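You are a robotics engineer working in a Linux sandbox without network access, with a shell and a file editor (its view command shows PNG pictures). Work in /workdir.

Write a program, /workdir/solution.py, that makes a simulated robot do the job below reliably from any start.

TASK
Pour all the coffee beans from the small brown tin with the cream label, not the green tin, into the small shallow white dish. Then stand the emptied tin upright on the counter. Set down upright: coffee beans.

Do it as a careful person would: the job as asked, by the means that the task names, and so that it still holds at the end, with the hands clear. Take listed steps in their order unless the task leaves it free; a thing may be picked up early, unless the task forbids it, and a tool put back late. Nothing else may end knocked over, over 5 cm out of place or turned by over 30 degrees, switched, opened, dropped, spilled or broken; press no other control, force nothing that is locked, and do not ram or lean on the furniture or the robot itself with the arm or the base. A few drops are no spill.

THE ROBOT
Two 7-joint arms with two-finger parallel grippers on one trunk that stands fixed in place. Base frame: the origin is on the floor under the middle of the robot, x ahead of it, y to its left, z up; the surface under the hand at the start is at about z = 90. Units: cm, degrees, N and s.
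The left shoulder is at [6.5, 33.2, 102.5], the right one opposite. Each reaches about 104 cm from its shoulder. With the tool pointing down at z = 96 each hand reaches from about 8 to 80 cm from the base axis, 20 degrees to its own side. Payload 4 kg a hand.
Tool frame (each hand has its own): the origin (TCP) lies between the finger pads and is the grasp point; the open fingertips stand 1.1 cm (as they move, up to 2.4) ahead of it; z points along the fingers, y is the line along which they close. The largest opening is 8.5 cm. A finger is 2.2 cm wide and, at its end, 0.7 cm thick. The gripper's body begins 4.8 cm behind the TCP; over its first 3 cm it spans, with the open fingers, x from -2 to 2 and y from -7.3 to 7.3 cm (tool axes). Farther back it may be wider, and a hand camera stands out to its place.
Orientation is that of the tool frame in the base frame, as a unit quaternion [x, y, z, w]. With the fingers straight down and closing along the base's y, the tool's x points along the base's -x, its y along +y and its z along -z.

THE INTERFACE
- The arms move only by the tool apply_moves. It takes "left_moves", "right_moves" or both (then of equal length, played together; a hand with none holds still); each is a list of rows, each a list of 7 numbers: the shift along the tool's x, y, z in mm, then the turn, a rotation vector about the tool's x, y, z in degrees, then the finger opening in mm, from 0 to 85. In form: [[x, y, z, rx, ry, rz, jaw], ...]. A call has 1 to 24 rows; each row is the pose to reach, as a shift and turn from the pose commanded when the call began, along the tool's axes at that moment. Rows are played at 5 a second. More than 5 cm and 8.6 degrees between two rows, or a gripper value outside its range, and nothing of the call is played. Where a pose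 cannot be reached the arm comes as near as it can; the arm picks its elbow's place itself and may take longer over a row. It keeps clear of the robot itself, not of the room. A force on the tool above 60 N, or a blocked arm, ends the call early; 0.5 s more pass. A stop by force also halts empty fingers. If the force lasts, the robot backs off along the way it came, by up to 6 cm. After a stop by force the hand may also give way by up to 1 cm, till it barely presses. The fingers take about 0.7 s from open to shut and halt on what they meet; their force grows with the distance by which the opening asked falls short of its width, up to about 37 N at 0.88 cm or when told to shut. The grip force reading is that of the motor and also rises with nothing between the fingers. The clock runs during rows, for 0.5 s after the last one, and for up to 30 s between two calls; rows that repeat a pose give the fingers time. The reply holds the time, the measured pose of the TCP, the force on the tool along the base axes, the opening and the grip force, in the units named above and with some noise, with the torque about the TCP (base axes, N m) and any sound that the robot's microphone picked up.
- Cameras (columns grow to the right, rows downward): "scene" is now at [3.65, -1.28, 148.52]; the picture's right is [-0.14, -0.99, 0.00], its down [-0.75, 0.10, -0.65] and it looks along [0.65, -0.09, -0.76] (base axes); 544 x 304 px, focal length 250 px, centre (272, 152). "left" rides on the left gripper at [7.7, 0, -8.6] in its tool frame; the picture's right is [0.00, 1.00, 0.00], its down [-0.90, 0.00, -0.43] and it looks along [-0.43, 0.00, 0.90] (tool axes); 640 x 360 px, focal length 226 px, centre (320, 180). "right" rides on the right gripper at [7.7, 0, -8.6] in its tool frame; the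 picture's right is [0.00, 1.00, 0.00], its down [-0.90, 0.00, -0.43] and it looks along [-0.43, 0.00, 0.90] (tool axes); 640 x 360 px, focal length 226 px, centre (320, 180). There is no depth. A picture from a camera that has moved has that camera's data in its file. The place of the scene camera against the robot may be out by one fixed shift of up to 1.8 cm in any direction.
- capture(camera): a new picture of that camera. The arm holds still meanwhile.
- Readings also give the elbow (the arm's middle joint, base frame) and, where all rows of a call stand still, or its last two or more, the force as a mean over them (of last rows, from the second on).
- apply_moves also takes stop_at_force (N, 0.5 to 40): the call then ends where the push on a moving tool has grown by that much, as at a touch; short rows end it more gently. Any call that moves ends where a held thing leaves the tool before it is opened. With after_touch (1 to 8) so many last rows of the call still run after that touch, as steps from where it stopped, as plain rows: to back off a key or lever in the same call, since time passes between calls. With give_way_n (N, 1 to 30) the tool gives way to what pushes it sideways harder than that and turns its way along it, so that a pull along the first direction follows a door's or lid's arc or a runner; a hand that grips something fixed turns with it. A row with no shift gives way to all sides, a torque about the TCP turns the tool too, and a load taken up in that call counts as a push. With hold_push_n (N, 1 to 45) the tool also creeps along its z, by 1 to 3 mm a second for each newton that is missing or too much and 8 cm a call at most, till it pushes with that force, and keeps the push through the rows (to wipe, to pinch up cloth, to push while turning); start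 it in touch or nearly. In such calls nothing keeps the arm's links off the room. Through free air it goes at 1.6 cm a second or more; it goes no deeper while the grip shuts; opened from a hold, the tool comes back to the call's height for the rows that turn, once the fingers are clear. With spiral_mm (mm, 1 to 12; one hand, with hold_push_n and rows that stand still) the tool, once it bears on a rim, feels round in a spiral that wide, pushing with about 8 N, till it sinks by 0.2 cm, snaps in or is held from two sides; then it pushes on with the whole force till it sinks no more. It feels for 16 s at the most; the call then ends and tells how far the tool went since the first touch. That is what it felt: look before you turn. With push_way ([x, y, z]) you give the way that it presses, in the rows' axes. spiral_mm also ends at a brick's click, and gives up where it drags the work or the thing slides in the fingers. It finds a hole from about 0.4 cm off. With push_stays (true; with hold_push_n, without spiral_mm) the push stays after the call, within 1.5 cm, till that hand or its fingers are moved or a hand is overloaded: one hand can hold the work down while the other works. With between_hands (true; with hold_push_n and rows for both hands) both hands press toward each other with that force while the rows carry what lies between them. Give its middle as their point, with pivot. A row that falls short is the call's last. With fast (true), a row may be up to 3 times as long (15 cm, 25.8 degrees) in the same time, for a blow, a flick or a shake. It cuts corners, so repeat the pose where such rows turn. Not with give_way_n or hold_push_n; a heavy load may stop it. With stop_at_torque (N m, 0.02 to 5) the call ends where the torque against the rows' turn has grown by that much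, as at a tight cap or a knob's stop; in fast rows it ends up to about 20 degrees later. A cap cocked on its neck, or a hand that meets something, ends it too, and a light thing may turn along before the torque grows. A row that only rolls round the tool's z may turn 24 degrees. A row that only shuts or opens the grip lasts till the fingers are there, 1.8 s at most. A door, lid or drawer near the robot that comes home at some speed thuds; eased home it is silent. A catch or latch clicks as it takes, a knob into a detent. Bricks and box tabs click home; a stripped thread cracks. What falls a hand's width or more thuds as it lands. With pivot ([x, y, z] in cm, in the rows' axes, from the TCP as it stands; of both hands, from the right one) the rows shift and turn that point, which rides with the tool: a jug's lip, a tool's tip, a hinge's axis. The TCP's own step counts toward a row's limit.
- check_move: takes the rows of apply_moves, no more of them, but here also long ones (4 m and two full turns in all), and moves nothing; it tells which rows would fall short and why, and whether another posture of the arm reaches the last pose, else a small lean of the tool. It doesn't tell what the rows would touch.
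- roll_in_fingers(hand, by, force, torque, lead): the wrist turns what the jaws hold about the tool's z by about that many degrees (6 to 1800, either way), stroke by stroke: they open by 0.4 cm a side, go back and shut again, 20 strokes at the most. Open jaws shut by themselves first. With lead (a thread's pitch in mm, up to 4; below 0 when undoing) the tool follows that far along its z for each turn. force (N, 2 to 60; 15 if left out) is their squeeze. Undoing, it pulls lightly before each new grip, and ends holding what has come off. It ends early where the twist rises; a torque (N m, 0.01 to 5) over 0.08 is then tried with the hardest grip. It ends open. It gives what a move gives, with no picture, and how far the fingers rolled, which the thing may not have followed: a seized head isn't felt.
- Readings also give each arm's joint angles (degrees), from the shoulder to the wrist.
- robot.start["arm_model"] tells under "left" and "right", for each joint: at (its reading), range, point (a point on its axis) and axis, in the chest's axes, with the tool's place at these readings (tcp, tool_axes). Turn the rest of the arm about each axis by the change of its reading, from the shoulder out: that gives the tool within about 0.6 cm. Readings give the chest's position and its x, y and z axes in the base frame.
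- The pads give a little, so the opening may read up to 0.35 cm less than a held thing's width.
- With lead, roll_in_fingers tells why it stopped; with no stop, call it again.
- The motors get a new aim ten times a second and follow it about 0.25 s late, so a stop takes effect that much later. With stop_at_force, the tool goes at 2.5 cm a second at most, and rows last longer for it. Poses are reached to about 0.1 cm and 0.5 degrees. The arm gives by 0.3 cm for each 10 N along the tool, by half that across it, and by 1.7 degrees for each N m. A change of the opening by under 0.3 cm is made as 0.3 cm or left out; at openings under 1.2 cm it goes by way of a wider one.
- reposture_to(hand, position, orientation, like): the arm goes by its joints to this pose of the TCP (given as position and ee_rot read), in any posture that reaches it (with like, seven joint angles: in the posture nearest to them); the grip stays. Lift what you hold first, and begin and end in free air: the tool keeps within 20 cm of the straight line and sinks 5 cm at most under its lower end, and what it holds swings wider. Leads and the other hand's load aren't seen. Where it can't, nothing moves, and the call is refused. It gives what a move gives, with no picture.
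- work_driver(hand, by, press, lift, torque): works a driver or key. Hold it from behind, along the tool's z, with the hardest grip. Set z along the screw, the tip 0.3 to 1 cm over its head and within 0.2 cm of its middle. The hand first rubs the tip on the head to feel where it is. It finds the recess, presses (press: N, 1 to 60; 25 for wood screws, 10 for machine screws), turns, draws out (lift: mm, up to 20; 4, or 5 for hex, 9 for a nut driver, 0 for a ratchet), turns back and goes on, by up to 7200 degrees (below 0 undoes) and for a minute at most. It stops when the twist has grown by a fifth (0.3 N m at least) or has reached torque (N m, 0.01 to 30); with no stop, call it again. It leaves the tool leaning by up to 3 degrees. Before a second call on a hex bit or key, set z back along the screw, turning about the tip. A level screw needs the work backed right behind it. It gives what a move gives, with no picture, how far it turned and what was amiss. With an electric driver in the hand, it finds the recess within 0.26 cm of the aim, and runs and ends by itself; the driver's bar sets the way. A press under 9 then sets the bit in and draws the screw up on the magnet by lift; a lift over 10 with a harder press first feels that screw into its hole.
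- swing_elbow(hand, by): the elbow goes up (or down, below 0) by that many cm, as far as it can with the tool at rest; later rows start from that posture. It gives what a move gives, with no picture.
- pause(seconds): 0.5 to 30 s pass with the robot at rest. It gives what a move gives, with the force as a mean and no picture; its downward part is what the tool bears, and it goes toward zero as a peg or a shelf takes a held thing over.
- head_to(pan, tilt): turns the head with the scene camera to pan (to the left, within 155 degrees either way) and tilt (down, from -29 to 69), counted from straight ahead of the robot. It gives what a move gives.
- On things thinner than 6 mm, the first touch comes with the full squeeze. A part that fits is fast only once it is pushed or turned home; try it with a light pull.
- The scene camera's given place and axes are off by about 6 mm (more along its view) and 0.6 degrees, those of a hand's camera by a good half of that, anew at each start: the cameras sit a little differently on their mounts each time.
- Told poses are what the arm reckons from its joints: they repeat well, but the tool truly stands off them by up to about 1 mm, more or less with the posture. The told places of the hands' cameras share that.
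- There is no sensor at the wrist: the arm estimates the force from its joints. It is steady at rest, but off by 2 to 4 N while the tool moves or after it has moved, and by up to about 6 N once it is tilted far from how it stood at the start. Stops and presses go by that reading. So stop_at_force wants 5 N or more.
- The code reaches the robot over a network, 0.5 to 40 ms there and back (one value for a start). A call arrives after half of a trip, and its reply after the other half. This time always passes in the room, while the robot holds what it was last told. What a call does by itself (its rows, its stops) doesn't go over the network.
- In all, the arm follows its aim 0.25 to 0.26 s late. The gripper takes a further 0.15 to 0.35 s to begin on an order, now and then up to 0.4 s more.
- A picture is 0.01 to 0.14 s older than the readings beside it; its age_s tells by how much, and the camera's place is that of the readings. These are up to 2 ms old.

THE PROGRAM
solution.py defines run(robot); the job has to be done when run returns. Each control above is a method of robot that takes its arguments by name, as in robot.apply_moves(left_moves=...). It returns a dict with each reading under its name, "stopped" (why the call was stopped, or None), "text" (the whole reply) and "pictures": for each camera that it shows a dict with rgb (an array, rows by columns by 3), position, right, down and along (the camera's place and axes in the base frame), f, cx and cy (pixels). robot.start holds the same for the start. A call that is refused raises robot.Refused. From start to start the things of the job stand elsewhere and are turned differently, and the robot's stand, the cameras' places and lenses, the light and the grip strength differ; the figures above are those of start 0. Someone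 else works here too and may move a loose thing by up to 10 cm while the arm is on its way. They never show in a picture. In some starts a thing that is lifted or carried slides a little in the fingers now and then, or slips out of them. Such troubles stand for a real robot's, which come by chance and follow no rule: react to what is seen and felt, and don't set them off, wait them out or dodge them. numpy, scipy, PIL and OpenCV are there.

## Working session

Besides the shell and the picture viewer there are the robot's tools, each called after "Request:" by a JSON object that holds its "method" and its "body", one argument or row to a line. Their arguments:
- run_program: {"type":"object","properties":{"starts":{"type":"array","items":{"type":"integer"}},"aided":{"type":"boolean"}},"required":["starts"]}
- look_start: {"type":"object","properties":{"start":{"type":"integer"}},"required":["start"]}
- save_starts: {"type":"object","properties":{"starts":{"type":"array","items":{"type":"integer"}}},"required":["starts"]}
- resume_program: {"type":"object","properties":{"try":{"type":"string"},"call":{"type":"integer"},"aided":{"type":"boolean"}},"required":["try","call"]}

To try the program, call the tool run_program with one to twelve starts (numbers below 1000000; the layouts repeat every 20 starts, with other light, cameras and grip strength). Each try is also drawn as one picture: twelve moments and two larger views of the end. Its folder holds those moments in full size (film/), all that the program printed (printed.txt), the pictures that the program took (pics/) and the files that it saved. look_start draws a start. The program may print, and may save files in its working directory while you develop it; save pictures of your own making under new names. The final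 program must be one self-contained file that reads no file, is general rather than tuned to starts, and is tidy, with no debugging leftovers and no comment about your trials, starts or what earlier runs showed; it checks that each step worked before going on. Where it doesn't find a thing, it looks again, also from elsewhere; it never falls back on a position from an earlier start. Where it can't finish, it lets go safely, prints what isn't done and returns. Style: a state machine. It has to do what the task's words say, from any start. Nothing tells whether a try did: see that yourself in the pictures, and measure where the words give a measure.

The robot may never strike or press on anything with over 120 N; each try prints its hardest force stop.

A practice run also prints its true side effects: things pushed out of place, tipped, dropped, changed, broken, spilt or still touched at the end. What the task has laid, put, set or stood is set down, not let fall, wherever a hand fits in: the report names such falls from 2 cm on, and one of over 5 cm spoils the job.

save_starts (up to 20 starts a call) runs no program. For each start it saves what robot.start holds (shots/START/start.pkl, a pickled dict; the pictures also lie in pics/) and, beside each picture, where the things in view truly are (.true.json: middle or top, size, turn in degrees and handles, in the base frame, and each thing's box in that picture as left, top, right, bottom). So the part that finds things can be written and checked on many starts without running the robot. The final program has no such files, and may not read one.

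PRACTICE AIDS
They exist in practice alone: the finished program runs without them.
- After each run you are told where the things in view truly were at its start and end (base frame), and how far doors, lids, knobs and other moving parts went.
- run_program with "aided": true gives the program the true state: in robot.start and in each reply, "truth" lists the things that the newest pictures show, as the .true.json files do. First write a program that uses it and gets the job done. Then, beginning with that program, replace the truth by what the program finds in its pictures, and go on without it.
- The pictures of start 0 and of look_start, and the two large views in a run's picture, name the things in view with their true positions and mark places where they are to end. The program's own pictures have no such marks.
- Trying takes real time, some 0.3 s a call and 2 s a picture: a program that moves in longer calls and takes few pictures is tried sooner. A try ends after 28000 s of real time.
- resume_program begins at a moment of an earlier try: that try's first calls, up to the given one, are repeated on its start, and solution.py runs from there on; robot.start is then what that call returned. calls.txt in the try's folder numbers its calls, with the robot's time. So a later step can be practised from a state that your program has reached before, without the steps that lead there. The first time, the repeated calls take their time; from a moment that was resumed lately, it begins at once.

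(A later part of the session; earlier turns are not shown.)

```bash
cd /workdir/dev && ls; cat build.sh; cat p1_head.py p2_vision.py
```

```text
addon.py
base.py
build.sh
ev.py
feat.py
final.py
grid.py
kin.py
lk.py
mont.py
p1_head.py
p2_vision.py
p2b_room.py
p3_plan.py
p4_job.py
search.py
sim.py
sim2.py
sim3.py
summ.sh
t1.py
t2.py
t3.py
t4.py
t5.py
t6.py
t7.py
t8.py
t9.py
util.py
v1.py
#!/bin/bash
cd /workdir/dev
cat p1_head.py <(printf '\n\n') p2_vision.py p2b_room.py p3_plan.py p4_job.py > final.py
if [ "$1" = final ]; then cp final.py ../solution.py; else cat final.py addon.py > ../solution.py; fi
python3 -m py_compile ../solution.py && rm -rf ../__pycache__; wc -l final.py
"""Pour the coffee beans from the brown tin into the white dish, then stand the tin on the counter.

The job is a state machine (class Job). Lengths are in cm and angles in degrees, in the base frame.
A pose is a pair (position, rotation matrix); a path is the same with a leading axis of steps.
"""
from collections import Counter

import cv2
import numpy as np
from scipy import ndimage
from scipy.spatial.transform import Rotation

UP = np.array([0.0, 0.0, 1.0])
COUNTER = 90.0
TIN_RADIUS, TIN_FOOT, TIN_HEIGHT = 3.5, 3.0, 6.8    # the height is that of the middle of its rolled rim
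TIN_ROLL = 0.2                                      # half the thickness of that rim
DISH_RADIUS, DISH_HEIGHT = 5.9, 2.3

SIDES = {"left": 1, "right": -1}
SHOULDER = np.array([6.0, 33.0, 102.5])
UPPER_ARM, FOREARM, HAND = 42.1, 31.4, 31.0
WRIST_DOWN, WRIST_UP = 1, -1                        # the two postures in which the wrist reaches a pose
TRUNK = 13.0                                        # how far forward the trunk and shoulders stand
OPEN = 85                                           # mm

GRIP = np.array([2.7, 0.0, -0.9, 22.0])           # the intended grip, as held_rings takes it
STAND_OFF, HOVER = 8.0, 11.0                        # the hand comes from this far behind, and above that
CARRY = 3.5                                         # the tin's height over the counter while it is carried
POUR_GAP = 0.6                                      # left between the hand or tin and the dish
SURE = 0.75                                         # the score from which a thing counts as found
LIP_PATH = np.array([                               # tilt; the lip's offset from the dish's middle; its height
    (0, -8.0, CARRY + TIN_HEIGHT), (30, -5.0, 10.0), (60, -1.8, 7.2), (75, -1.2, 5.0),
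    (90, -1.0, 3.6), (105, -0.8, 3.8), (115, -0.8, 4.4), (130, -0.8, 5.8)])


# ---------------------------------------------------------------- geometry

def turn(axis, degrees):
    """Rotation matrix about a unit axis; a stack of them for an array of angles."""
    return Rotation.from_rotvec(np.multiply.outer(degrees, np.asarray(axis, float)), degrees=True).as_matrix()


def level(heading):
    """Horizontal unit vector."""
    return np.array([np.cos(np.radians(heading)), np.sin(np.radians(heading)), 0.0])


def tool_frame(heading, dip):
    """Fingers along the heading and dipped below it, closing sideways, with the camera on top."""
    cos, sin = np.cos(np.radians(dip)), np.sin(np.radians(dip))
    x, z = level(heading) * sin + UP * cos, level(heading) * cos - UP * sin
    return np.column_stack([x, np.cross(z, x), z])


def ring(radius, height=0.0, count=36):
    """Points of a level circle round the z axis."""
    angle = np.arange(count) * 2 * np.pi / count
    return np.column_stack([radius * np.cos(angle), radius * np.sin(angle), np.full(count, height)])


def above(xy, height):
    """The point at this height over a place on the counter."""
    return np.array([xy[0], xy[1], COUNTER + height])


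def grid(*axes):
    """All combinations of the values on these axes, one in each row."""
    return np.stack(np.meshgrid(*axes, indexing="ij"), -1).reshape(-1, len(axes))


def span(reach, step):
    """Values from -reach to reach."""
    return np.arange(-reach, reach + step / 2, step)


def hand_balls(opening):
    """Balls (x, y, z, radius) in the tool frame that cover fingers, body, wrist and cameras."""
    half = opening / 2
    finger = [(0, half + 0.3, 0.4, 1.0), (0, half + 0.4, -1.2, 1.1), (0, half + 1.1, -3.3, 1.6),
              (0, 5.6, -5.8, 1.8), (0, 5.0, -8.2, 1.8), (0, 3.2, -5.2, 1.9), (5.2, 3.0, -15.2, 2.1)]
    middle = [(0, 0, z, 3.9) for z in (-8.6, -13, -18, -23)]
    middle += [(0, 0, -27.5, 4.8), (0, 0, -31, 5.4), (7.8, 0, -9.8, 2.0)]
    return np.array(finger + [(x, -y, z, r) for x, y, z, r in finger] + middle)


def tool_pose(reply, side):
    return (np.array(reply[side + "_position"], float),
            Rotation.from_quat(reply[side + "_ee_rot"]).as_matrix())


def robot_balls(reply, side):
    """Balls (x, y, z, radius) in the base frame that cover a hand and its forearm."""
    position, rotation = tool_pose(reply, side)
    balls = hand_balls(reply[side + "_width"])
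    balls[:, :3] = position + balls[:, :3] @ rotation.T
    forearm = np.linspace(position - 31 * rotation[:, 2], reply[side + "_elbow"], 8)
    return np.vstack([balls, np.column_stack([forearm, np.full(8, 5.5)])])


# ---------------------------------------------------------------- seeing

class View:
    """A picture with its camera. Colours are log ratios to the colour of the counter."""

    def __init__(self, picture, readings):
        self.position = np.array(picture["position"], float)
        self.axes = np.column_stack([picture["right"], picture["down"], picture["along"]])
        self.focal, self.middle = picture["f"], np.array([picture["cx"], picture["cy"]])
        self.rgb = np.asarray(picture["rgb"], np.float32)[..., :3]
        self.open = self._unhidden(readings)
        log = np.log(cv2.GaussianBlur(self.rgb, (0, 0), 1.0) + 6)
        colour = np.dstack([log.mean(2), log[..., 0] - log[..., 1], log[..., 2] - log[..., 1]])
        strip = grid(np.arange(42.0, 70), np.arange(-45.0, 60), [COUNTER])
        known = self.sample(colour, strip)[self.sample(self.open, strip) > 0.99]
        self.colour = colour - np.median(known if len(known) > 50 else colour.reshape(-1, 3), 0)
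        self.light, self.red, self.blue = np.moveaxis(self.colour, 2, 0)

    def project(self, points):
        """Pixel places of points; far outside the picture for those behind the camera."""
        local = (points - self.position) @ self.axes
        depth = local[..., 2:]
        return np.where(depth > 0.5, self.middle + self.focal * local[..., :2] / np.maximum(depth, 0.5), -1e4)

    def sample(self, image, points):
        return self.read(image, self.project(points))

    @staticmethod
    def read(image, pixels):
        """Values of an image at pixel places; 0 outside it."""
        flat = pixels.reshape(-1, 2).astype(np.float32) - 0.5
        padded = np.resize(flat, (len(flat) // 1024 + 1, 1024, 2))
        values = cv2.remap(np.asarray(image, np.float32), padded, None, cv2.INTER_LINEAR)
        return values.reshape(-1, *image.shape[2:])[:len(flat)].reshape(pixels.shape[:-1] + image.shape[2:])

    def _unhidden(self, readings):
        """1 where the robot's own hands and forearms don't cover the picture."""
        rows, columns = self.rgb.shape[:2]
        pixels = grid(np.arange(rows), np.arange(columns))[:, ::-1]
        rays = np.column_stack([(pixels - self.middle) / self.focal, np.ones(len(pixels))]) @ self.axes.T
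        rays /= np.linalg.norm(rays, axis=1, keepdims=True)
        free = np.ones(len(rays), bool)
        for ball in np.vstack([robot_balls(readings, side) for side in SIDES]):
            offset, radius = ball[:3] - self.position, ball[3] + 0.3
            if np.linalg.norm(offset) > radius + 1:
                free &= rays @ offset < np.sqrt(offset @ offset - radius ** 2)
        return free.reshape(rows, columns).astype(np.float32)

    def bare(self):
        """Mask of the bare counter: smooth wood, and the shade and sheen that run on from it without an edge."""
        wood = (abs(self.red) < 0.06) & (abs(self.blue) < 0.08) & (self.light > -0.9)
        shade = (abs(self.red) < 0.13) & (abs(self.blue + 0.03) < 0.13) & (self.light > -1.5) & (self.light < -0.2)
        sheen = (self.blue > 0) & (abs(self.red + 0.7 * self.blue) < 0.06) & (self.light > -0.5)
        fitting = (wood | shade | sheen) & (self.open > 0)
        slopes = sum(cv2.Sobel(self.colour, cv2.CV_32F, u, 1 - u, scale=1 / 8) ** 2 for u in (0, 1))
        smooth = np.sqrt(slopes @ np.array([1.0, 4.0, 4.0])) < np.where(shade, 0.065, 0.045)
        labels, count = ndimage.label(ndimage.binary_opening(fitting & smooth, iterations=2))
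        wooden = np.bincount(labels[wood], minlength=count + 1)
        wooden[0] = 0
        return ndimage.binary_dilation(wooden[labels] > 1500, iterations=3, mask=fitting)

    def step(self, image, inner, outer, full, clear):
        """How surely (-1 to 1) the image rises by `full` from the inner to the outer points, where it is clear."""
        inner, outer = self.project(inner), self.project(outer)
        seen = self.read(clear, inner) * self.read(clear, outer)
        rise = np.clip((self.read(image, outer) - self.read(image, inner)) / full, -1, 1)
        return (rise * seen).sum(-1) / np.maximum(seen.sum(-1), 0.6 * seen.shape[-1])

    def outward(self, rings):
        """At each point of these rings, the unit vector that leads out of the ring as it is seen from here."""
        out = np.cross(self.position - rings, np.roll(rings, 1, -2) - np.roll(rings, -1, -2))
        return out / np.linalg.norm(out, axis=-1, keepdims=True)

    def rolled_rim(self, rings, width, full, clear):
        """How well rings lie on the tin's rim: brighter than its mouth, darker or browner than what is behind."""
        out = self.outward(rings)
        edges = ((self.light - 1.5 * self.red, TIN_ROLL), (self.light, -TIN_ROLL))
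        return np.mean([self.step(image, rings + (at - width) * out, rings + (at + width) * out, full, clear)
                        for image, at in edges], 0)


def climb(score, start, steps):
    """Local search, by ever smaller steps, for the values with the best score."""
    best, moves = np.array(start, float), grid(*[[0, -1, 1]] * len(start)) @ steps
    halved = 0
    for _ in range(40):
        move = np.argmax(score(best + moves))
        best = best + moves[move]
        if move == 0:
            moves, halved = moves / 2, halved + 1
        if halved == 4:
            break
    return best, float(score(best[None])[0])


def places(near):
    """Places on the counter at which to look for a thing: round a known one, else everywhere."""
    if near is None:
        return grid(np.arange(32, 86, 0.7), np.arange(-65, 75, 0.7))
    return near + grid(span(14, 0.5), span(14, 0.5))


def circles(xy, radius, height):
    return np.column_stack([xy, np.full(len(xy), COUNTER)])[:, None] + ring(radius, height)


def find_tin(view, near=None):
    """Place and score of the standing tin: a round dark mouth in a brown rim."""
    dark = (view.light < -1.0) & (view.red > -0.22)
    brown = (view.red > 0.12) & (view.light < -0.4) & (view.blue > -0.55)
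    green = view.red < -0.25
    spots = places(near)

    def share(mask, *radii):
        return np.mean([view.sample(mask, circles(spots, r, TIN_HEIGHT)).mean(1) for r in radii], 0)

    def rim(xy):
        return view.rolled_rim(circles(xy, TIN_RADIUS - TIN_ROLL, TIN_HEIGHT), 0.2, 1.5, view.open)

    rise = view.step(view.light, circles(spots, 2.4, TIN_HEIGHT), circles(spots, 4.1, TIN_HEIGHT), 0.9, view.open)
    scores = rise * share(dark | brown, 0.8, 2.0) * np.minimum(share(brown, 2.6, 3.2) / 0.3, 1) - share(green, 2.6)
    return climb(rim, spots[np.argmax(scores)], 0.3 * np.eye(2))[0], float(scores.max())


def find_dish(view, near=None):
    """Place and score of the dish: a round white rim against the wood."""
    wood = 2.5 * (view.red - view.blue) - view.light
    white = (abs(view.red + 0.11) < 0.07) & (abs(view.blue - 0.14) < 0.1) & (view.light > -0.7)

    def rim(xy, width, full):
        return view.step(wood, circles(xy, DISH_RADIUS - width, DISH_HEIGHT),
                         circles(xy, DISH_RADIUS + width, DISH_HEIGHT), full, view.open)

    spots = places(near)
    wall = view.sample(white, circles(spots, DISH_RADIUS - 0.8, DISH_HEIGHT)).mean(1)
    scores = rim(spots, 0.7, 0.5) * np.minimum(wall / 0.5, 1)
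    place, sharp = climb(lambda xy: rim(xy, 0.3, 0.8), spots[np.argmax(scores)], 0.3 * np.eye(2))
    return place, min(float(scores.max()), sharp + 0.3)


def held_rings(pose, grips, radius, depth=0.0):
    """A circle round the axis of the held tin, `depth` below its rim, for each grip.

    A grip is the middle of the rim in the tool frame, and the tool's dip at which the tin is upright.
    """
    cos, sin = np.cos(np.radians(grips[:, 3:])), np.sin(np.radians(grips[:, 3:]))
    ahead, right, up = ring(radius, -depth, 60).T
    local = grips[:, None, :3] + np.stack([ahead * sin + up * cos, 0 * cos - right, ahead * cos - up * sin], -1)
    return pose[0] + local @ pose[1].T


def grip_scores(view, pose, grips, blur=1.0):
    """How well each grip fits the held tin's rim and the near edge of its foot in the picture."""
    whole = np.ones_like(view.open)
    rim = view.rolled_rim(held_rings(pose, grips, TIN_RADIUS - TIN_ROLL), 0.1 * blur, 1.0 / blur, whole)
    feet = held_rings(pose, grips, TIN_FOOT, TIN_HEIGHT)
    arcs = np.arange(20, 41).reshape(3, 7)
    feet, out = feet[:, arcs], 0.15 * blur * view.outward(feet)[:, arcs]
    return rim + 0.15 * abs(view.step(view.light, feet - out, feet + out, 0.5, whole)).mean(1)


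def find_grip(view, pose, last, may_turn=True):
    """The grip on the held tin that fits best near the last one, and its score."""
    ray = last[:3] - (view.position - pose[0]) @ pose[1]
    ray /= np.linalg.norm(ray)
    ways = np.array([[*ray, 0], [ray[2], 0, -ray[0], 0], [0, 1, 0, 0], [0, 0, 0, may_turn]])

    def score(grips, blur=1.0):
        return grip_scores(view, pose, grips, blur) - 0.003 * abs(grips[:, 3] - last[3])

    tries = last + grid(span(2.8, 0.35), span(2.4, 0.2), span(0.4, 0.2), span(21 * may_turn, 7)) @ ways
    starts = np.vstack([last, tries[np.argsort(score(tries, 1.7))[-5:]]])
    steps = np.diag([0.3, 0.1, 0.1, 3]) @ ways
    return max((climb(score, grip, steps) for grip in starts), key=lambda found: found[1])
```

```bash
cd /workdir/dev && cat p2b_room.py p3_plan.py
```

```text
class Room:
    """A map of how high things stand on the counter: each view carves away what lies before bare counter."""

    CELL, CORNER, SHAPE = 0.5, np.array([25.0, -85.0]), (160, 340)
    LEVELS = np.array([0, 1, DISH_HEIGHT, 3.5, 5, 6.5, 8, 10, 13, 17, 22, 36])

    def __init__(self):
        self.cells = self.CORNER + self.CELL * grid(*map(np.arange, self.SHAPE)).reshape(*self.SHAPE, 2)
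        self.seen = np.full(self.SHAPE, self.LEVELS[-1])
        self.height = self.distances = self.front = None

    def add(self, view):
        bare = view.bare()
        for height in self.LEVELS[:-1]:
            points = np.dstack([self.cells, np.full(self.SHAPE, COUNTER + height)])
            self.seen[(view.sample(bare, points) > 0.5) & (self.seen > height)] = height

    def settle(self, tin, dish):
        """Work out the obstacles: the dish by its shape, all that was seen beside it, but not the tin."""
        def within(place, radius):
            return np.linalg.norm(self.cells - place, axis=2) < radius

        height = np.where(within(tin, TIN_RADIUS + 1.7) | within(dish, DISH_RADIUS + 2.5), 0, self.seen)
        depth, across = self.cells[:, 0, 0], abs(self.cells[0, :, 1]) < 45
        rough = ((height[:, across] > 0).mean(1) > 0.6) & (depth < dish[0])
        self.front = depth[rough].max(initial=depth[0])
        height[depth < self.front + 2] = 0
        margin = ndimage.iterate_structure(ndimage.generate_binary_structure(2, 1), 2)
        height = ndimage.grey_dilation(ndimage.grey_opening(height, 3), footprint=margin)
        self.height = np.where(within(dish, DISH_RADIUS), DISH_HEIGHT, height)
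        self.distances = np.dstack([ndimage.distance_transform_edt(self.height < top) for top in self.LEVELS[1:]])

    def gaps(self, centres, radii):
        """The gap between each ball and the nearest thing on the counter."""
        cell = np.clip(np.rint((centres[..., :2] - self.CORNER) / self.CELL), 0, np.array(self.SHAPE) - 1)
        aside = self.CELL * self.distances[tuple(np.moveaxis(cell.astype(int), -1, 0))]
        return np.hypot(aside, np.maximum(centres[..., 2:] - COUNTER - self.LEVELS[1:], 0)).min(-1) - radii


# ---------------------------------------------------------------- planning

def joined(*paths):
    """One path from poses and paths."""
    return (np.vstack([positions for positions, _ in paths]),
            np.concatenate([rotations.reshape(-1, 3, 3) for _, rotations in paths]))


def part(path, steps):
    """One pose of a path, or a stretch of it."""
    return path[0][steps], path[1][steps]


def refined(path, step, angle):
    """The path in steps no longer than these."""
    positions, rotations = path[0], Rotation.from_matrix(path[1])
    shifts, turns = np.diff(positions, axis=0), (rotations[:-1].inv() * rotations[1:]).as_rotvec()
    sizes = np.maximum(np.linalg.norm(shifts, axis=1) / step, np.degrees(np.linalg.norm(turns, axis=1)) / angle)
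    counts = np.maximum(np.ceil(sizes), 1).astype(int)
    legs = np.append(0, np.repeat(np.arange(len(counts)), counts))
    shares = np.concatenate([[0], *(np.arange(1, count + 1) / count for count in counts)])[:, None]
    return (positions[legs] + shares * shifts[legs],
            (rotations[legs] * Rotation.from_rotvec(shares * turns[legs])).as_matrix())


def joint_angles(side, wrist, path):
    """The arm's joint angles along a path, with the elbow up and the wrist bent as given."""
    positions, rotations = joined(path)
    sign = SIDES[side]
    reach = positions - HAND * rotations[:, :, 2] - SHOULDER * [1, sign, 1]
    yaw = np.arctan2(reach[:, 1], reach[:, 0])
    rise = np.arctan2(reach[:, 2], np.hypot(reach[:, 0], reach[:, 1]))
    elbow = np.arccos(np.clip(((reach ** 2).sum(1) - UPPER_ARM ** 2 - FOREARM ** 2) / (2 * UPPER_ARM * FOREARM), -1, 1))
    lean = np.pi / 2 - rise - np.arctan2(FOREARM * np.sin(elbow), UPPER_ARM + FOREARM * np.cos(elbow))
    forearm = Rotation.from_euler("ZY", np.column_stack([yaw, lean + elbow])).as_matrix()
    hand = forearm.transpose(0, 2, 1) @ rotations * [-1, -1, 1]
    twist = np.unwrap(np.arctan2(wrist * hand[:, 1, 2], wrist * hand[:, 0, 2]))
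    roll = np.unwrap(np.arctan2(wrist * hand[:, 2, 1], -wrist * hand[:, 2, 0]))
    bend = wrist * np.arccos(np.clip(hand[:, 2, 2], -1, 1))
    return np.degrees(np.column_stack([-sign * yaw, lean, 0 * lean, elbow, sign * twist, bend, sign * roll]))


def holding(grip, rims, frames):
    """The tool's path that takes the middle of the held tin's rim through these points, turned by these frames."""
    rotations = frames @ tool_frame(0, grip[3])
    return rims - rotations @ grip[:3], rotations


def upright(grip, stands, height):
    """The tool's path with the tin upright, this high over each stand: x, y and the hand's heading."""
    stands = np.atleast_2d(stands)
    rims = np.column_stack([stands[:, :2], np.full(len(stands), COUNTER + height + TIN_HEIGHT)])
    return holding(grip, rims, turn(UP, stands[:, 2]))


def approach(grip, stand):
    """The open hand's way to a standing tin: high above, before it, round it."""
    position, rotation = part(upright(grip, stand, 0), 0)
    before = position - STAND_OFF * rotation[:, 2]
    return joined((before + HOVER * UP, rotation), (before, rotation), (position, rotation))


def tin_balls(grip):
    """Balls (x, y, z, radius) in the tool frame that cover the held tin's rim and foot."""
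    here = np.zeros(3), np.eye(3)
    rings = [held_rings(here, grip[None], radius - 0.4, depth)[0, ::5]
             for radius, depth in ((TIN_RADIUS, 0.2), (TIN_FOOT, TIN_HEIGHT - 0.4))]
    return np.column_stack([np.vstack(rings), np.full(24, 0.5)])


def swept(path, balls):
    """The centres of these balls at each step of a path."""
    return path[0][:, None] + balls[:, :3] @ path[1].transpose(0, 2, 1)


def pouring(grip, dish, pour, tilts):
    """The tool's poses at these tilts of a pour: the hand's heading, and the heading toward which the tin tips."""
    heading, way = pour
    tips = turn(level(way + 90), tilts)
    offsets, heights = (np.interp(tilts, LIP_PATH[:, 0], LIP_PATH[:, column]) for column in (1, 2))
    lips = above(dish, 0) + np.outer(offsets, level(way)) + np.outer(heights, UP)
    positions, rotations = holding(grip, lips - TIN_RADIUS * tips @ level(way), tips @ turn(UP, heading))
    balls = np.vstack([hand_balls(2 * TIN_RADIUS), tin_balls(grip)])
    centres, room = swept((positions, rotations), balls), balls[:, 3] + POUR_GAP
    aside = np.maximum(np.linalg.norm(centres[..., :2] - dish, axis=2) - DISH_RADIUS, 0)
    lowest = np.maximum(room, (aside < room) * (DISH_HEIGHT + np.sqrt(np.maximum(room ** 2 - aside ** 2, 0))))
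    return positions + np.outer((COUNTER + lowest - centres[..., 2]).max(1).clip(0), UP), rotations


def pour_stand(dish, pour):
    """Where the tin hangs upright before and after a pour."""
    return np.append(dish + (LIP_PATH[0, 1] - TIN_RADIUS) * level(pour[1])[:2], pour[0])


def ranked(options):
    return sorted(options, key=lambda option: option[0])


class Planner:
    """Chooses one arm's ways by their cost: strained joints, narrow gaps and length."""

    HEADINGS = span(120, 10)
    LEAST = np.array([-110, -30, 0, 35, -150, -103, -150])
    MOST = np.array([60, 85, 0, 132, 150, -20, 150])

    def __init__(self, room, side):
        self.room, self.side = room, side

    def cost(self, path, grip=None, wanted_gap=2.5):
        """The cost of a path with the tin in this grip, or with the open hand."""
        path = refined(path, 2.5, 12)
        angles = joint_angles(self.side, WRIST_UP, path)
        cost = (((angles - angles.clip(self.LEAST, self.MOST)) / 8) ** 2).sum(1).max()
        balls = hand_balls(OPEN / 10) if grip is None else np.vstack([hand_balls(2 * TIN_RADIUS), tin_balls(grip)])
        centres = swept(path, balls)
        gaps = np.minimum(self.room.gaps(centres, balls[:, 3]), centres[..., 0] - balls[:, 3] - TRUNK)
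        cost += max(wanted_gap - gaps.min(), 0) ** 2
        if grip is not None:
            cost += max(self.room.front + 3 - path[0][:, 0].min(), 0) ** 2 / 2
        return cost

    def grasps(self, tin):
        """(cost, stand) for each heading from which the hand may take the tin, the best first."""
        stands = [np.append(tin, heading) for heading in self.HEADINGS]
        return ranked((self.cost(approach(GRIP, stand)), stand) for stand in stands)

    def pours(self, grip, dish):
        """(cost, pour) for each way to pour; the lower the tin is as the beans run, the better."""
        def cost(pour):
            path = pouring(grip, dish, pour, LIP_PATH[:, 0])
            running = path[0][LIP_PATH[:, 0] >= 90, 2].mean() - COUNTER
            return self.cost(path, grip, 0.6) + self.cost(part(path, slice(0, 2)), grip) / 4 + running - 8

        pours = [(heading, heading + skew) for heading in self.HEADINGS for skew in (-75, -60, -50, 50, 60, 75)]
        return [(cost(pour), pour) for pour in pours]

    def route(self, grip, start, end):
        """(cost, stands) of the way on which to carry the tin, low over the counter, from one stand to another."""
        def by(via):
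            first, second = np.linalg.norm(via - start[:2]), np.linalg.norm(end[:2] - via)
            stands = np.array([start, [*via, start[2] + (end[2] - start[2]) * first / (first + second + 0.1)], end])
            length = 0.03 * (first + second) + 0.005 * abs(end[2] - start[2])
            return self.cost(upright(grip, stands, CARRY), grip) + length, stands

        return ranked(map(by, (start[:2] + end[:2]) / 2 + grid(span(15, 5), span(15, 7.5))))[0]

    def deliveries(self, grip, start, dish, pours):
        """(cost, stands, pour) for the best few ways to carry the tin from this stand and pour."""
        def roughly(option):
            end = pour_stand(dish, option[1])
            return option[0] + 0.01 * abs(end[2] - start[2]) + 0.05 * np.linalg.norm(end[:2] - start[:2])

        options = []
        for cost, pour in sorted(pours, key=roughly)[:5]:
            more, stands = self.route(grip, start, pour_stand(dish, pour))
            options.append((cost + more, stands, pour))
        return ranked(options)

    def jobs(self, tin, dish):
        """(cost, side, stands, pour) for the best few ways to do the whole job."""
        pours = self.pours(GRIP, dish)
        across = 0.03 * max(-SIDES[self.side] * (tin[1] + dish[1]), 0)
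        return [(across + cost + more, self.side, stands, pour) for cost, start in self.grasps(tin)[:4]
                for more, stands, pour in self.deliveries(GRIP, start, dish, pours)[:2]]

    def resting_place(self, grip, start):
        """The stands on the way to a free place for the tin, from which the open hand can back away."""
        def cost(stand):
            gap = self.room.gaps(above(stand, 0), TIN_RADIUS)
            return (self.cost(approach(grip, stand)) + max(5 - gap, 0) ** 2 + max(self.room.front + 7 - stand[0], 0) ** 2
                    + 0.1 * np.linalg.norm(stand[:2] - start[:2]) + 0.01 * abs(stand[2] - start[2]))

        stands = ranked((cost(stand), stand) for stand in start + grid(span(12, 3), span(12, 3), span(25, 25)))
        routes = [(cost, *self.route(grip, start, stand)) for cost, stand in stands[:3]]
        return min(routes, key=lambda route: route[0] + route[1])[2]
```

```bash
cd /workdir/dev && cat p4_job.py addon.py
```

```text
# ---------------------------------------------------------------- moving

class Body:
    """The robot's arms and cameras, with its newest readings."""

    def __init__(self, robot):
        self.robot, self.readings = robot, robot.start
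        self.jaw = dict.fromkeys(SIDES, OPEN)

    def pose(self, side):
        return tool_pose(self.readings, side)

    def width(self, side):
        return self.readings[side + "_width"]

    def look(self, camera):
        return View(self.robot.capture(camera=camera)["pictures"][camera], self.readings)

    def rows(self, side, path):
        position, rotation = self.pose(side)
        turns = Rotation.from_matrix(rotation.T @ path[1]).as_rotvec(degrees=True)
        rows = np.column_stack([10 * (path[0] - position) @ rotation, turns, np.full(len(turns), self.jaw[side])])
        return {side + "_moves": rows.tolist()}

    def arrived(self, side, pose):
        position, rotation = self.pose(side)
        return (not self.readings["stopped"] and np.linalg.norm(position - pose[0]) < 0.8
                and Rotation.from_matrix(rotation.T @ pose[1]).magnitude() < np.radians(4))

    def can_follow(self, side, path):
        path = refined(joined(self.pose(side), path), 3, 8)
        steps = np.linspace(0, len(path[0]) - 1, 25).round().astype(int)[1:]
        return "every row is in reach" in self.robot.check_move(**self.rows(side, part(path, steps)))["text"]

    def follow(self, side, path, step=2.0, angle=5.0, **options):
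        """Move along a path, or to a pose, by at most `step` and `angle` a row; True if the hand got there."""
        path = refined(joined(self.pose(side), path), step, angle)
        for first in range(1, len(path[0]), 24):
            stretch = part(path, slice(first, first + 24))
            self.readings = self.robot.apply_moves(**self.rows(side, stretch), **options)
            if not self.arrived(side, part(stretch, -1)):
                return False
        return True

    def shift(self, side, offset, **options):
        position, rotation = self.pose(side)
        return self.follow(side, (position + offset, rotation), **options)

    def swing(self, side, wrist, pose):
        """Move the empty hand through free air to a pose, with the elbow up; True if it got there."""
        try:
            self.readings = self.robot.reposture_to(
                hand=side, position=pose[0].tolist(), orientation=Rotation.from_matrix(pose[1]).as_quat().tolist(),
                like=joint_angles(side, wrist, pose)[0].clip(-170, 170).tolist())
        except self.robot.Refused:
            return False
        return self.arrived(side, pose)

    def raise_elbow(self, side):
        """Bring the elbow back up if it has wandered down."""
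        lean = joint_angles(side, WRIST_UP, self.pose(side))[0, 1]
        sunk = SHOULDER[2] + UPPER_ARM * np.cos(np.radians(lean)) - self.readings[side + "_elbow"][2]
        if sunk > 3:
            self.readings = self.robot.swing_elbow(hand=side, by=float(sunk))

    def set_jaw(self, side, opening):
        self.jaw[side] = opening
        self.readings = self.robot.apply_moves(**{side + "_moves": [[0, 0, 0, 0, 0, 0, opening]] * 3})


# ---------------------------------------------------------------- the job

class Job:
    """The state machine. Each state is a method that returns the next state, or None at the end."""

    LOOKOUTS = ((41, 24, 121, -10, 50), (46, 36, 122, -25, 55), (36, 16, 126, 0, 50))    # for the left hand
    PARKED = (36, 56, 122, -35, 55)
    TILTS = (35, 60, 80, 100, 110, 120, 130)
    VISITS = 6

    def __init__(self, robot):
        self.body, self.room = Body(robot), Room()
        self.tin = self.dish = None
        self.side = self.stands = self.pour_way = None
        self.options = []
        self.grip, self.seen, self.bias = GRIP, GRIP, np.zeros(4)
        self.tilt, self.searches, self.regrips = 0, 0, 0
        self.emptied, self.trouble = False, None

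    def run(self):
        for side in SIDES:
            self.room.add(View(self.body.readings["pictures"][side], self.body.readings))
        state, visits = self.survey, Counter()
        while state:
            visits[state.__name__] += 1
            try:
                state = state() if visits[state.__name__] <= self.VISITS else self.fail("a step kept failing")
            except self.body.robot.Refused as refusal:
                state = self.fail(f"a move was refused ({refusal})")

    # ------------------------------------------------ finding the tin and the dish

    def survey(self):
        """Look over the counter with both hands, each time from another place."""
        lookout = self.LOOKOUTS[self.searches % len(self.LOOKOUTS)]
        self.searches += 1
        for side in sorted(SIDES, key=lambda side: abs(self.body.pose(side)[0][1])):
            self.body.swing(side, WRIST_DOWN, mirrored(side, lookout))
        views = [self.body.look(side) for side in SIDES]
        for view in views:
            self.room.add(view)
        self.tin = surest(find_tin(view) for view in views)
        if not self.emptied:
            self.dish = surest(find_dish(view) for view in views)
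        if self.tin is not None and self.dish is not None:
            return self.inspect
        if self.searches % len(self.LOOKOUTS):
            return self.survey
        return self.fail("the tin or the dish can't be found")

    def inspect(self):
        """Look down on the tin from close by, to be sure of it and to see the gaps round it."""
        side = "left" if self.tin[1] > -8 else "right"
        self.body.swing(other(side), WRIST_DOWN, mirrored(other(side), self.PARKED))
        over = np.array([max(self.tin[0] - 10, 40), self.tin[1], COUNTER + 21])
        heading = np.degrees(np.arctan2(self.tin[1] - SIDES[side] * SHOULDER[1], self.tin[0]))
        if not self.body.swing(side, WRIST_DOWN, (over, tool_frame(heading, 60))):
            return self.survey
        self.side = side
        return self.plan if self.look_at_tin() is not None else self.survey

    def plan(self):
        """Choose the arm, the grasp and the way to pour."""
        self.room.settle(self.tin, self.dish)
        self.options = ranked(job for side in SIDES for job in Planner(self.room, side).jobs(self.tin, self.dish))[:6]
        return self.get_ready

    # ------------------------------------------------ taking the tin

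    def get_ready(self):
        """Park the idle arm, bring the other over its starting point, and check that it can reach all the way."""
        if not self.options:
            return self.fail("there is no way to reach the tin and the dish")
        _, self.side, self.stands, self.pour_way = self.options.pop(0)
        idle, way_in = other(self.side), approach(GRIP, self.stands[0])
        parked = mirrored(idle, self.PARKED)
        if not (self.body.arrived(idle, parked) or self.body.swing(idle, WRIST_DOWN, parked)):
            return self.get_ready
        if not self.body.swing(self.side, WRIST_UP, part(way_in, 0)):
            return self.get_ready
        whole = joined(way_in, upright(GRIP, self.stands, CARRY), pouring(GRIP, self.dish, self.pour_way, LIP_PATH[:, 0]))
        return self.reach if self.body.can_follow(self.side, whole) else self.get_ready

    def reach(self):
        """Bring the open fingers round the tin, and look for it again before each leg."""
        heading = self.stands[0, 2]
        for leg, leeway in ((1, 2.0), (2, 1.5), (None, 0.8)):
            moved = self.look_at_tin()
            if moved is None or moved > leeway:
                return self.withdraw
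            if leg:
                pose = part(approach(GRIP, np.append(self.tin, heading)), leg)
                if not self.body.follow(self.side, pose, stop_at_force=12):
                    return self.withdraw
        return self.grasp

    def withdraw(self):
        """Take the open hand back and up, to look again."""
        self.back_off()
        return self.survey

    def grasp(self):
        """Close the fingers, and learn how the camera sees the tin in a grip that is known."""
        self.body.set_jaw(self.side, 0)
        if not self.holds():
            return self.let_go
        position, rotation = pose = self.body.pose(self.side)
        self.grip = np.append((above(self.tin, TIN_HEIGHT) - position) @ rotation * [1, 0, 1], GRIP[3])
        self.seen, _ = find_grip(self.body.look(self.side), pose, self.grip, may_turn=False)
        self.bias = (self.seen - self.grip).clip(-0.8, 0.8)
        return self.lift

    # ------------------------------------------------ carrying and pouring

    def lift(self):
        """Raise the tin a little, and choose the way to the dish as things stand now."""
        self.body.follow(self.side, upright(self.grip, self.stand(), CARRY), step=1.0)
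        if not self.watch():
            return self.let_go
        if self.badly_held():
            return self.set_down
        self.room.settle(self.tin, self.dish)
        planner = Planner(self.room, self.side)
        pours = planner.pours(self.grip, self.dish)
        for _, self.stands, self.pour_way in planner.deliveries(self.grip, self.stand(), self.dish, pours):
            tipping = pouring(self.grip, self.dish, self.pour_way, LIP_PATH[:, 0])
            if self.body.can_follow(self.side, joined(upright(self.grip, self.stands, CARRY), tipping)):
                return self.carry
        return self.set_down

    def carry(self):
        """Take the tin to the side of the dish, a stretch at a time."""
        dish = self.dish
        for stand in stretches(self.stands):
            arrived = self.body.follow(self.side, upright(self.grip, stand, CARRY))
            if not self.watch():
                return self.let_go
            if self.badly_held():
                return self.set_down
            if not arrived or np.linalg.norm(self.dish - dish) > 2:
                return self.lift
        return self.pour

    def pour(self):
        """Tip the tin by stages, with its lip low over the middle of the dish."""
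        for tilt in self.TILTS:
            dish = self.dish
            arrived = self.tip_to(tilt)
            if not self.watch():
                return self.let_go
            if not arrived or np.linalg.norm(self.dish - dish) > 3 or (tilt < 80 and self.badly_held()):
                self.tip_to(0, dish)
                return self.lift
        return self.check_empty

    def check_empty(self):
        self.emptied = True
        self.body.look(self.side)
        self.body.look(other(self.side))
        self.tip_to(60)
        self.watch()
        self.tip_to(0)
        return self.set_down if self.watch() else self.let_go

    # ------------------------------------------------ standing the tin on the counter

    def set_down(self):
        """Take the tin to a free place and lower it till it stands."""
        self.body.raise_elbow(self.side)
        self.room.settle(self.tin, self.dish)
        stands = Planner(self.room, self.side).resting_place(self.grip, self.stand())
        self.body.follow(self.side, upright(self.grip, stands, CARRY))
        if not self.watch():
            return self.let_go
        self.body.follow(self.side, upright(self.grip, stands[-1], 1.5))
        self.body.follow(self.side, upright(self.grip, stands[-1], -2.0), step=0.2, stop_at_force=7)
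        if not self.body.readings["stopped"]:
            return self.set_down
        self.tin = self.stand()[:2]
        return self.let_go

    def let_go(self):
        self.body.set_jaw(self.side, OPEN)
        self.back_off()
        return self.verify

    def verify(self):
        """See that the tin stands; take it again if it still holds beans."""
        if self.trouble:
            return self.fail(self.trouble)
        if self.look_at_tin() is None:
            return self.survey
        if not self.emptied:
            self.regrips += 1
            return self.plan
        print("The beans are in the dish and the tin stands on the counter.")
        return None

    def fail(self, trouble):
        print(f"Not done: {trouble}.")
        return None

    # ------------------------------------------------ helpers

    def holds(self):
        return self.body.jaw[self.side] == 0 and abs(self.body.width(self.side) - 2 * TIN_RADIUS + 0.4) < 0.7

    def badly_held(self):
        """Whether the tin has slid so far that it is better set down and taken again."""
        slid = abs(self.grip - GRIP)
        return self.regrips < 3 and (slid[0] > 1.7 or slid[2] > 1.5 or slid[3] > 20)

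    def stand(self):
        """Where the upright tin is in the hand, and the hand's heading."""
        position, rotation = self.body.pose(self.side)
        rim = position + rotation @ self.grip[:3]
        return np.append(rim[:2], np.degrees(np.arctan2(rotation[1, 2], rotation[0, 2])))

    def look_at_tin(self):
        """Find the standing tin again with the working hand; how far it is from where it was, or None."""
        view = self.body.look(self.side)
        self.room.add(view)
        self.look_at_dish(view)
        tin, score = find_tin(view, self.tin)
        moved = np.linalg.norm(tin - self.tin)
        if score < (0.5 if moved < 2 else SURE):
            return None
        self.tin = tin
        return moved

    def look_at_dish(self, view):
        """Note where the dish is, if this view shows it well or shows that it was moved."""
        dish, score = find_dish(view, self.dish)
        offset = view.position - above(dish, DISH_HEIGHT)
        steep = offset[2] > 0.8 * np.linalg.norm(offset[:2])
        if score > SURE and (steep or np.linalg.norm(dish - self.dish) > 3):
            self.dish = dish

    def watch(self):
        """See how the tin sits in the fingers and where the dish is; False if the tin is lost."""
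        if not self.holds():
            return False
        view, pose = self.body.look(self.side), self.body.pose(self.side)
        seen, score = find_grip(view, pose, self.seen)
        if score > max(grip_scores(view, pose, self.seen[None])[0] + 0.27, 0.45):
            self.seen, self.grip = seen, seen - self.bias
        self.look_at_dish(view)
        return True

    def tip_to(self, tilt, dish=None):
        """Tip the tin along the path of the pour, slowly while beans may run."""
        if self.tilt <= 80:
            self.body.raise_elbow(self.side)
        slow = tilt > max(self.tilt, 60)
        tilts = np.linspace(self.tilt, tilt, int(abs(tilt - self.tilt) / 4) + 2)[1:]
        path = pouring(self.grip, self.dish if dish is None else dish, self.pour_way, tilts)
        self.tilt = tilt
        return self.body.follow(self.side, path, *((0.4, 1.2) if slow else (1.5, 4.5)))

    def back_off(self):
        """Draw the open hand back from the tin, then up."""
        position, rotation = self.body.pose(self.side)
        ahead = (np.append(self.tin, position[2]) - position) @ rotation[:, 2]
        if position[2] < COUNTER + 13:
            self.body.shift(self.side, -np.clip(STAND_OFF - ahead, 0, STAND_OFF) * rotation[:, 2], step=1.5)
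        self.body.shift(self.side, max(COUNTER + 18 - self.body.pose(self.side)[0][2], 0) * UP)


def other(side):
    return "right" if side == "left" else "left"


def mirrored(side, place):
    """A pose (x, y, z, heading, dip) that is given for the left hand, for either hand."""
    x, y, z, heading, dip = place
    return np.array([x, SIDES[side] * y, z], float), tool_frame(SIDES[side] * heading, dip)


def surest(findings):
    """The place of the finding with the best score, or None if it isn't sure."""
    place, score = max(findings, key=lambda finding: finding[1])
    return place if score > SURE else None


def stretches(stands, length=12):
    """Stands along a route, no more than this far apart."""
    for start, end in zip(stands, stands[1:]):
        yield from np.linspace(start, end, int(np.linalg.norm(end[:2] - start[:2]) / length) + 2)[1:]


def run(robot):
    Job(robot).run()


# ======== development logging only ========
import functools as _ft, traceback as _tb, pickle as _pk
np.set_printoptions(precision=2, suppress=True, linewidth=220)
_L = open('log.txt', 'w'); _T = {}; _J = []; _N = [0]
def _log(*a): print(*a, file=_L, flush=True)
class _Spy:
    def __init__(s, r): s.r = r; s.start = r.start; s.Refused = r.Refused; s.note(r.start)
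    def note(s, r):
        for t in r.get('truth') or []: _T[t['name']] = t
    def __getattr__(s, n):
        f = getattr(s.r, n)
        def g(**k):
            _N[0] += 1
            try: r = f(**k)
            except s.Refused as e: _log('   REFUSED', n, str(e)[:200]); raise
            s.note(r)
            if n == 'check_move':
                if 'every row' not in r['text']: _log('   check:', r['text'][:300])
            elif n == 'capture':
                _log(f'  #{_N[0]} look', k['camera'], *[f"{m[:4]} {_T[m]['centre']} t{_T[m]['tilt']}" for m in ('coffee bean cup', 'butter dish') if m in _T])
            elif n in ('apply_moves', 'reposture_to', 'swing_elbow'):
                h = k.get('hand') or ('left' if 'left_moves' in k else 'right')
                ex = [l for l in r['text'].split('\n') if not l.startswith(('left_', 'right_', 'chest', 'head', 'time', 'left joints', 'right joints'))]
                _log(f'  #{_N[0]}', n[:3], h[0], r['time_s'], r[h + '_position'], 'F', np.round(r[h + '_contact_force']).astype(int), 'w', r[h + '_width'], 'q', np.round(r[h + '_joint angles']).astype(int), 'e', round(r[h + '_elbow'][2]), (r['stopped'] or '')[:90], *ex)
            return r
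        return g
def _wrap(name):
    f = globals()[name]
    def g(*a, **k):
        o = f(*a, **k); _log('     ', name, o[0], round(o[1], 2)); return o
    globals()[name] = g
for _n in ('find_tin', 'find_dish', 'find_grip'): _wrap(_n)
def _state(name):
    f = getattr(Job, name)
    @_ft.wraps(f)
    def g(self, *a):
        _log('==', name, *a); _J.append(name); o = f(self, *a)
        if name in ('get_ready', 'lift'): _log('   plan', self.side, *self.stands, np.array(self.pour_way))
        if name in ('grasp',): _log('   grip', self.grip, 'bias', self.bias)
        if name == 'plan': _log('   costs', *[f'{o[0]:.1f}{o[1][0]}' for o in self.options]); np.save('room.npy', self.room.height.astype('float16'))
        return o
    setattr(Job, name, g)
for _n, _f in list(vars(Job).items()):
    if callable(_f) and _n in 'survey inspect plan get_ready reach withdraw grasp lift carry pour check_empty set_down let_go verify fail right shake'.split(): _state(_n)
_look = Body.look
def _look2(self, camera):
    v = _look(self, camera)
    j = _JOB[0]
    _pk.dump({'readings': {k: x for k, x in self.readings.items() if k not in ('pictures', 'arm_model')}, 'truth': dict(_T), 'state': _J[-1], 'side': j.side, 'tilt': j.tilt, 'grip': j.grip, 'bias': j.bias, 'dish': j.dish, 'tin': j.tin}, open(f'look_{_N[0]:03d}_{camera}.pkl', 'wb'))
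    return v
Body.look = _look2
_JOB = []
def run(robot):
    try:
        _JOB.append(Job(_Spy(robot))); _JOB[0].run()
    except Exception:
        _log(_tb.format_exc()); print(_tb.format_exc()[-600:])
    print(' '.join(n[:5] for n in _J))
```

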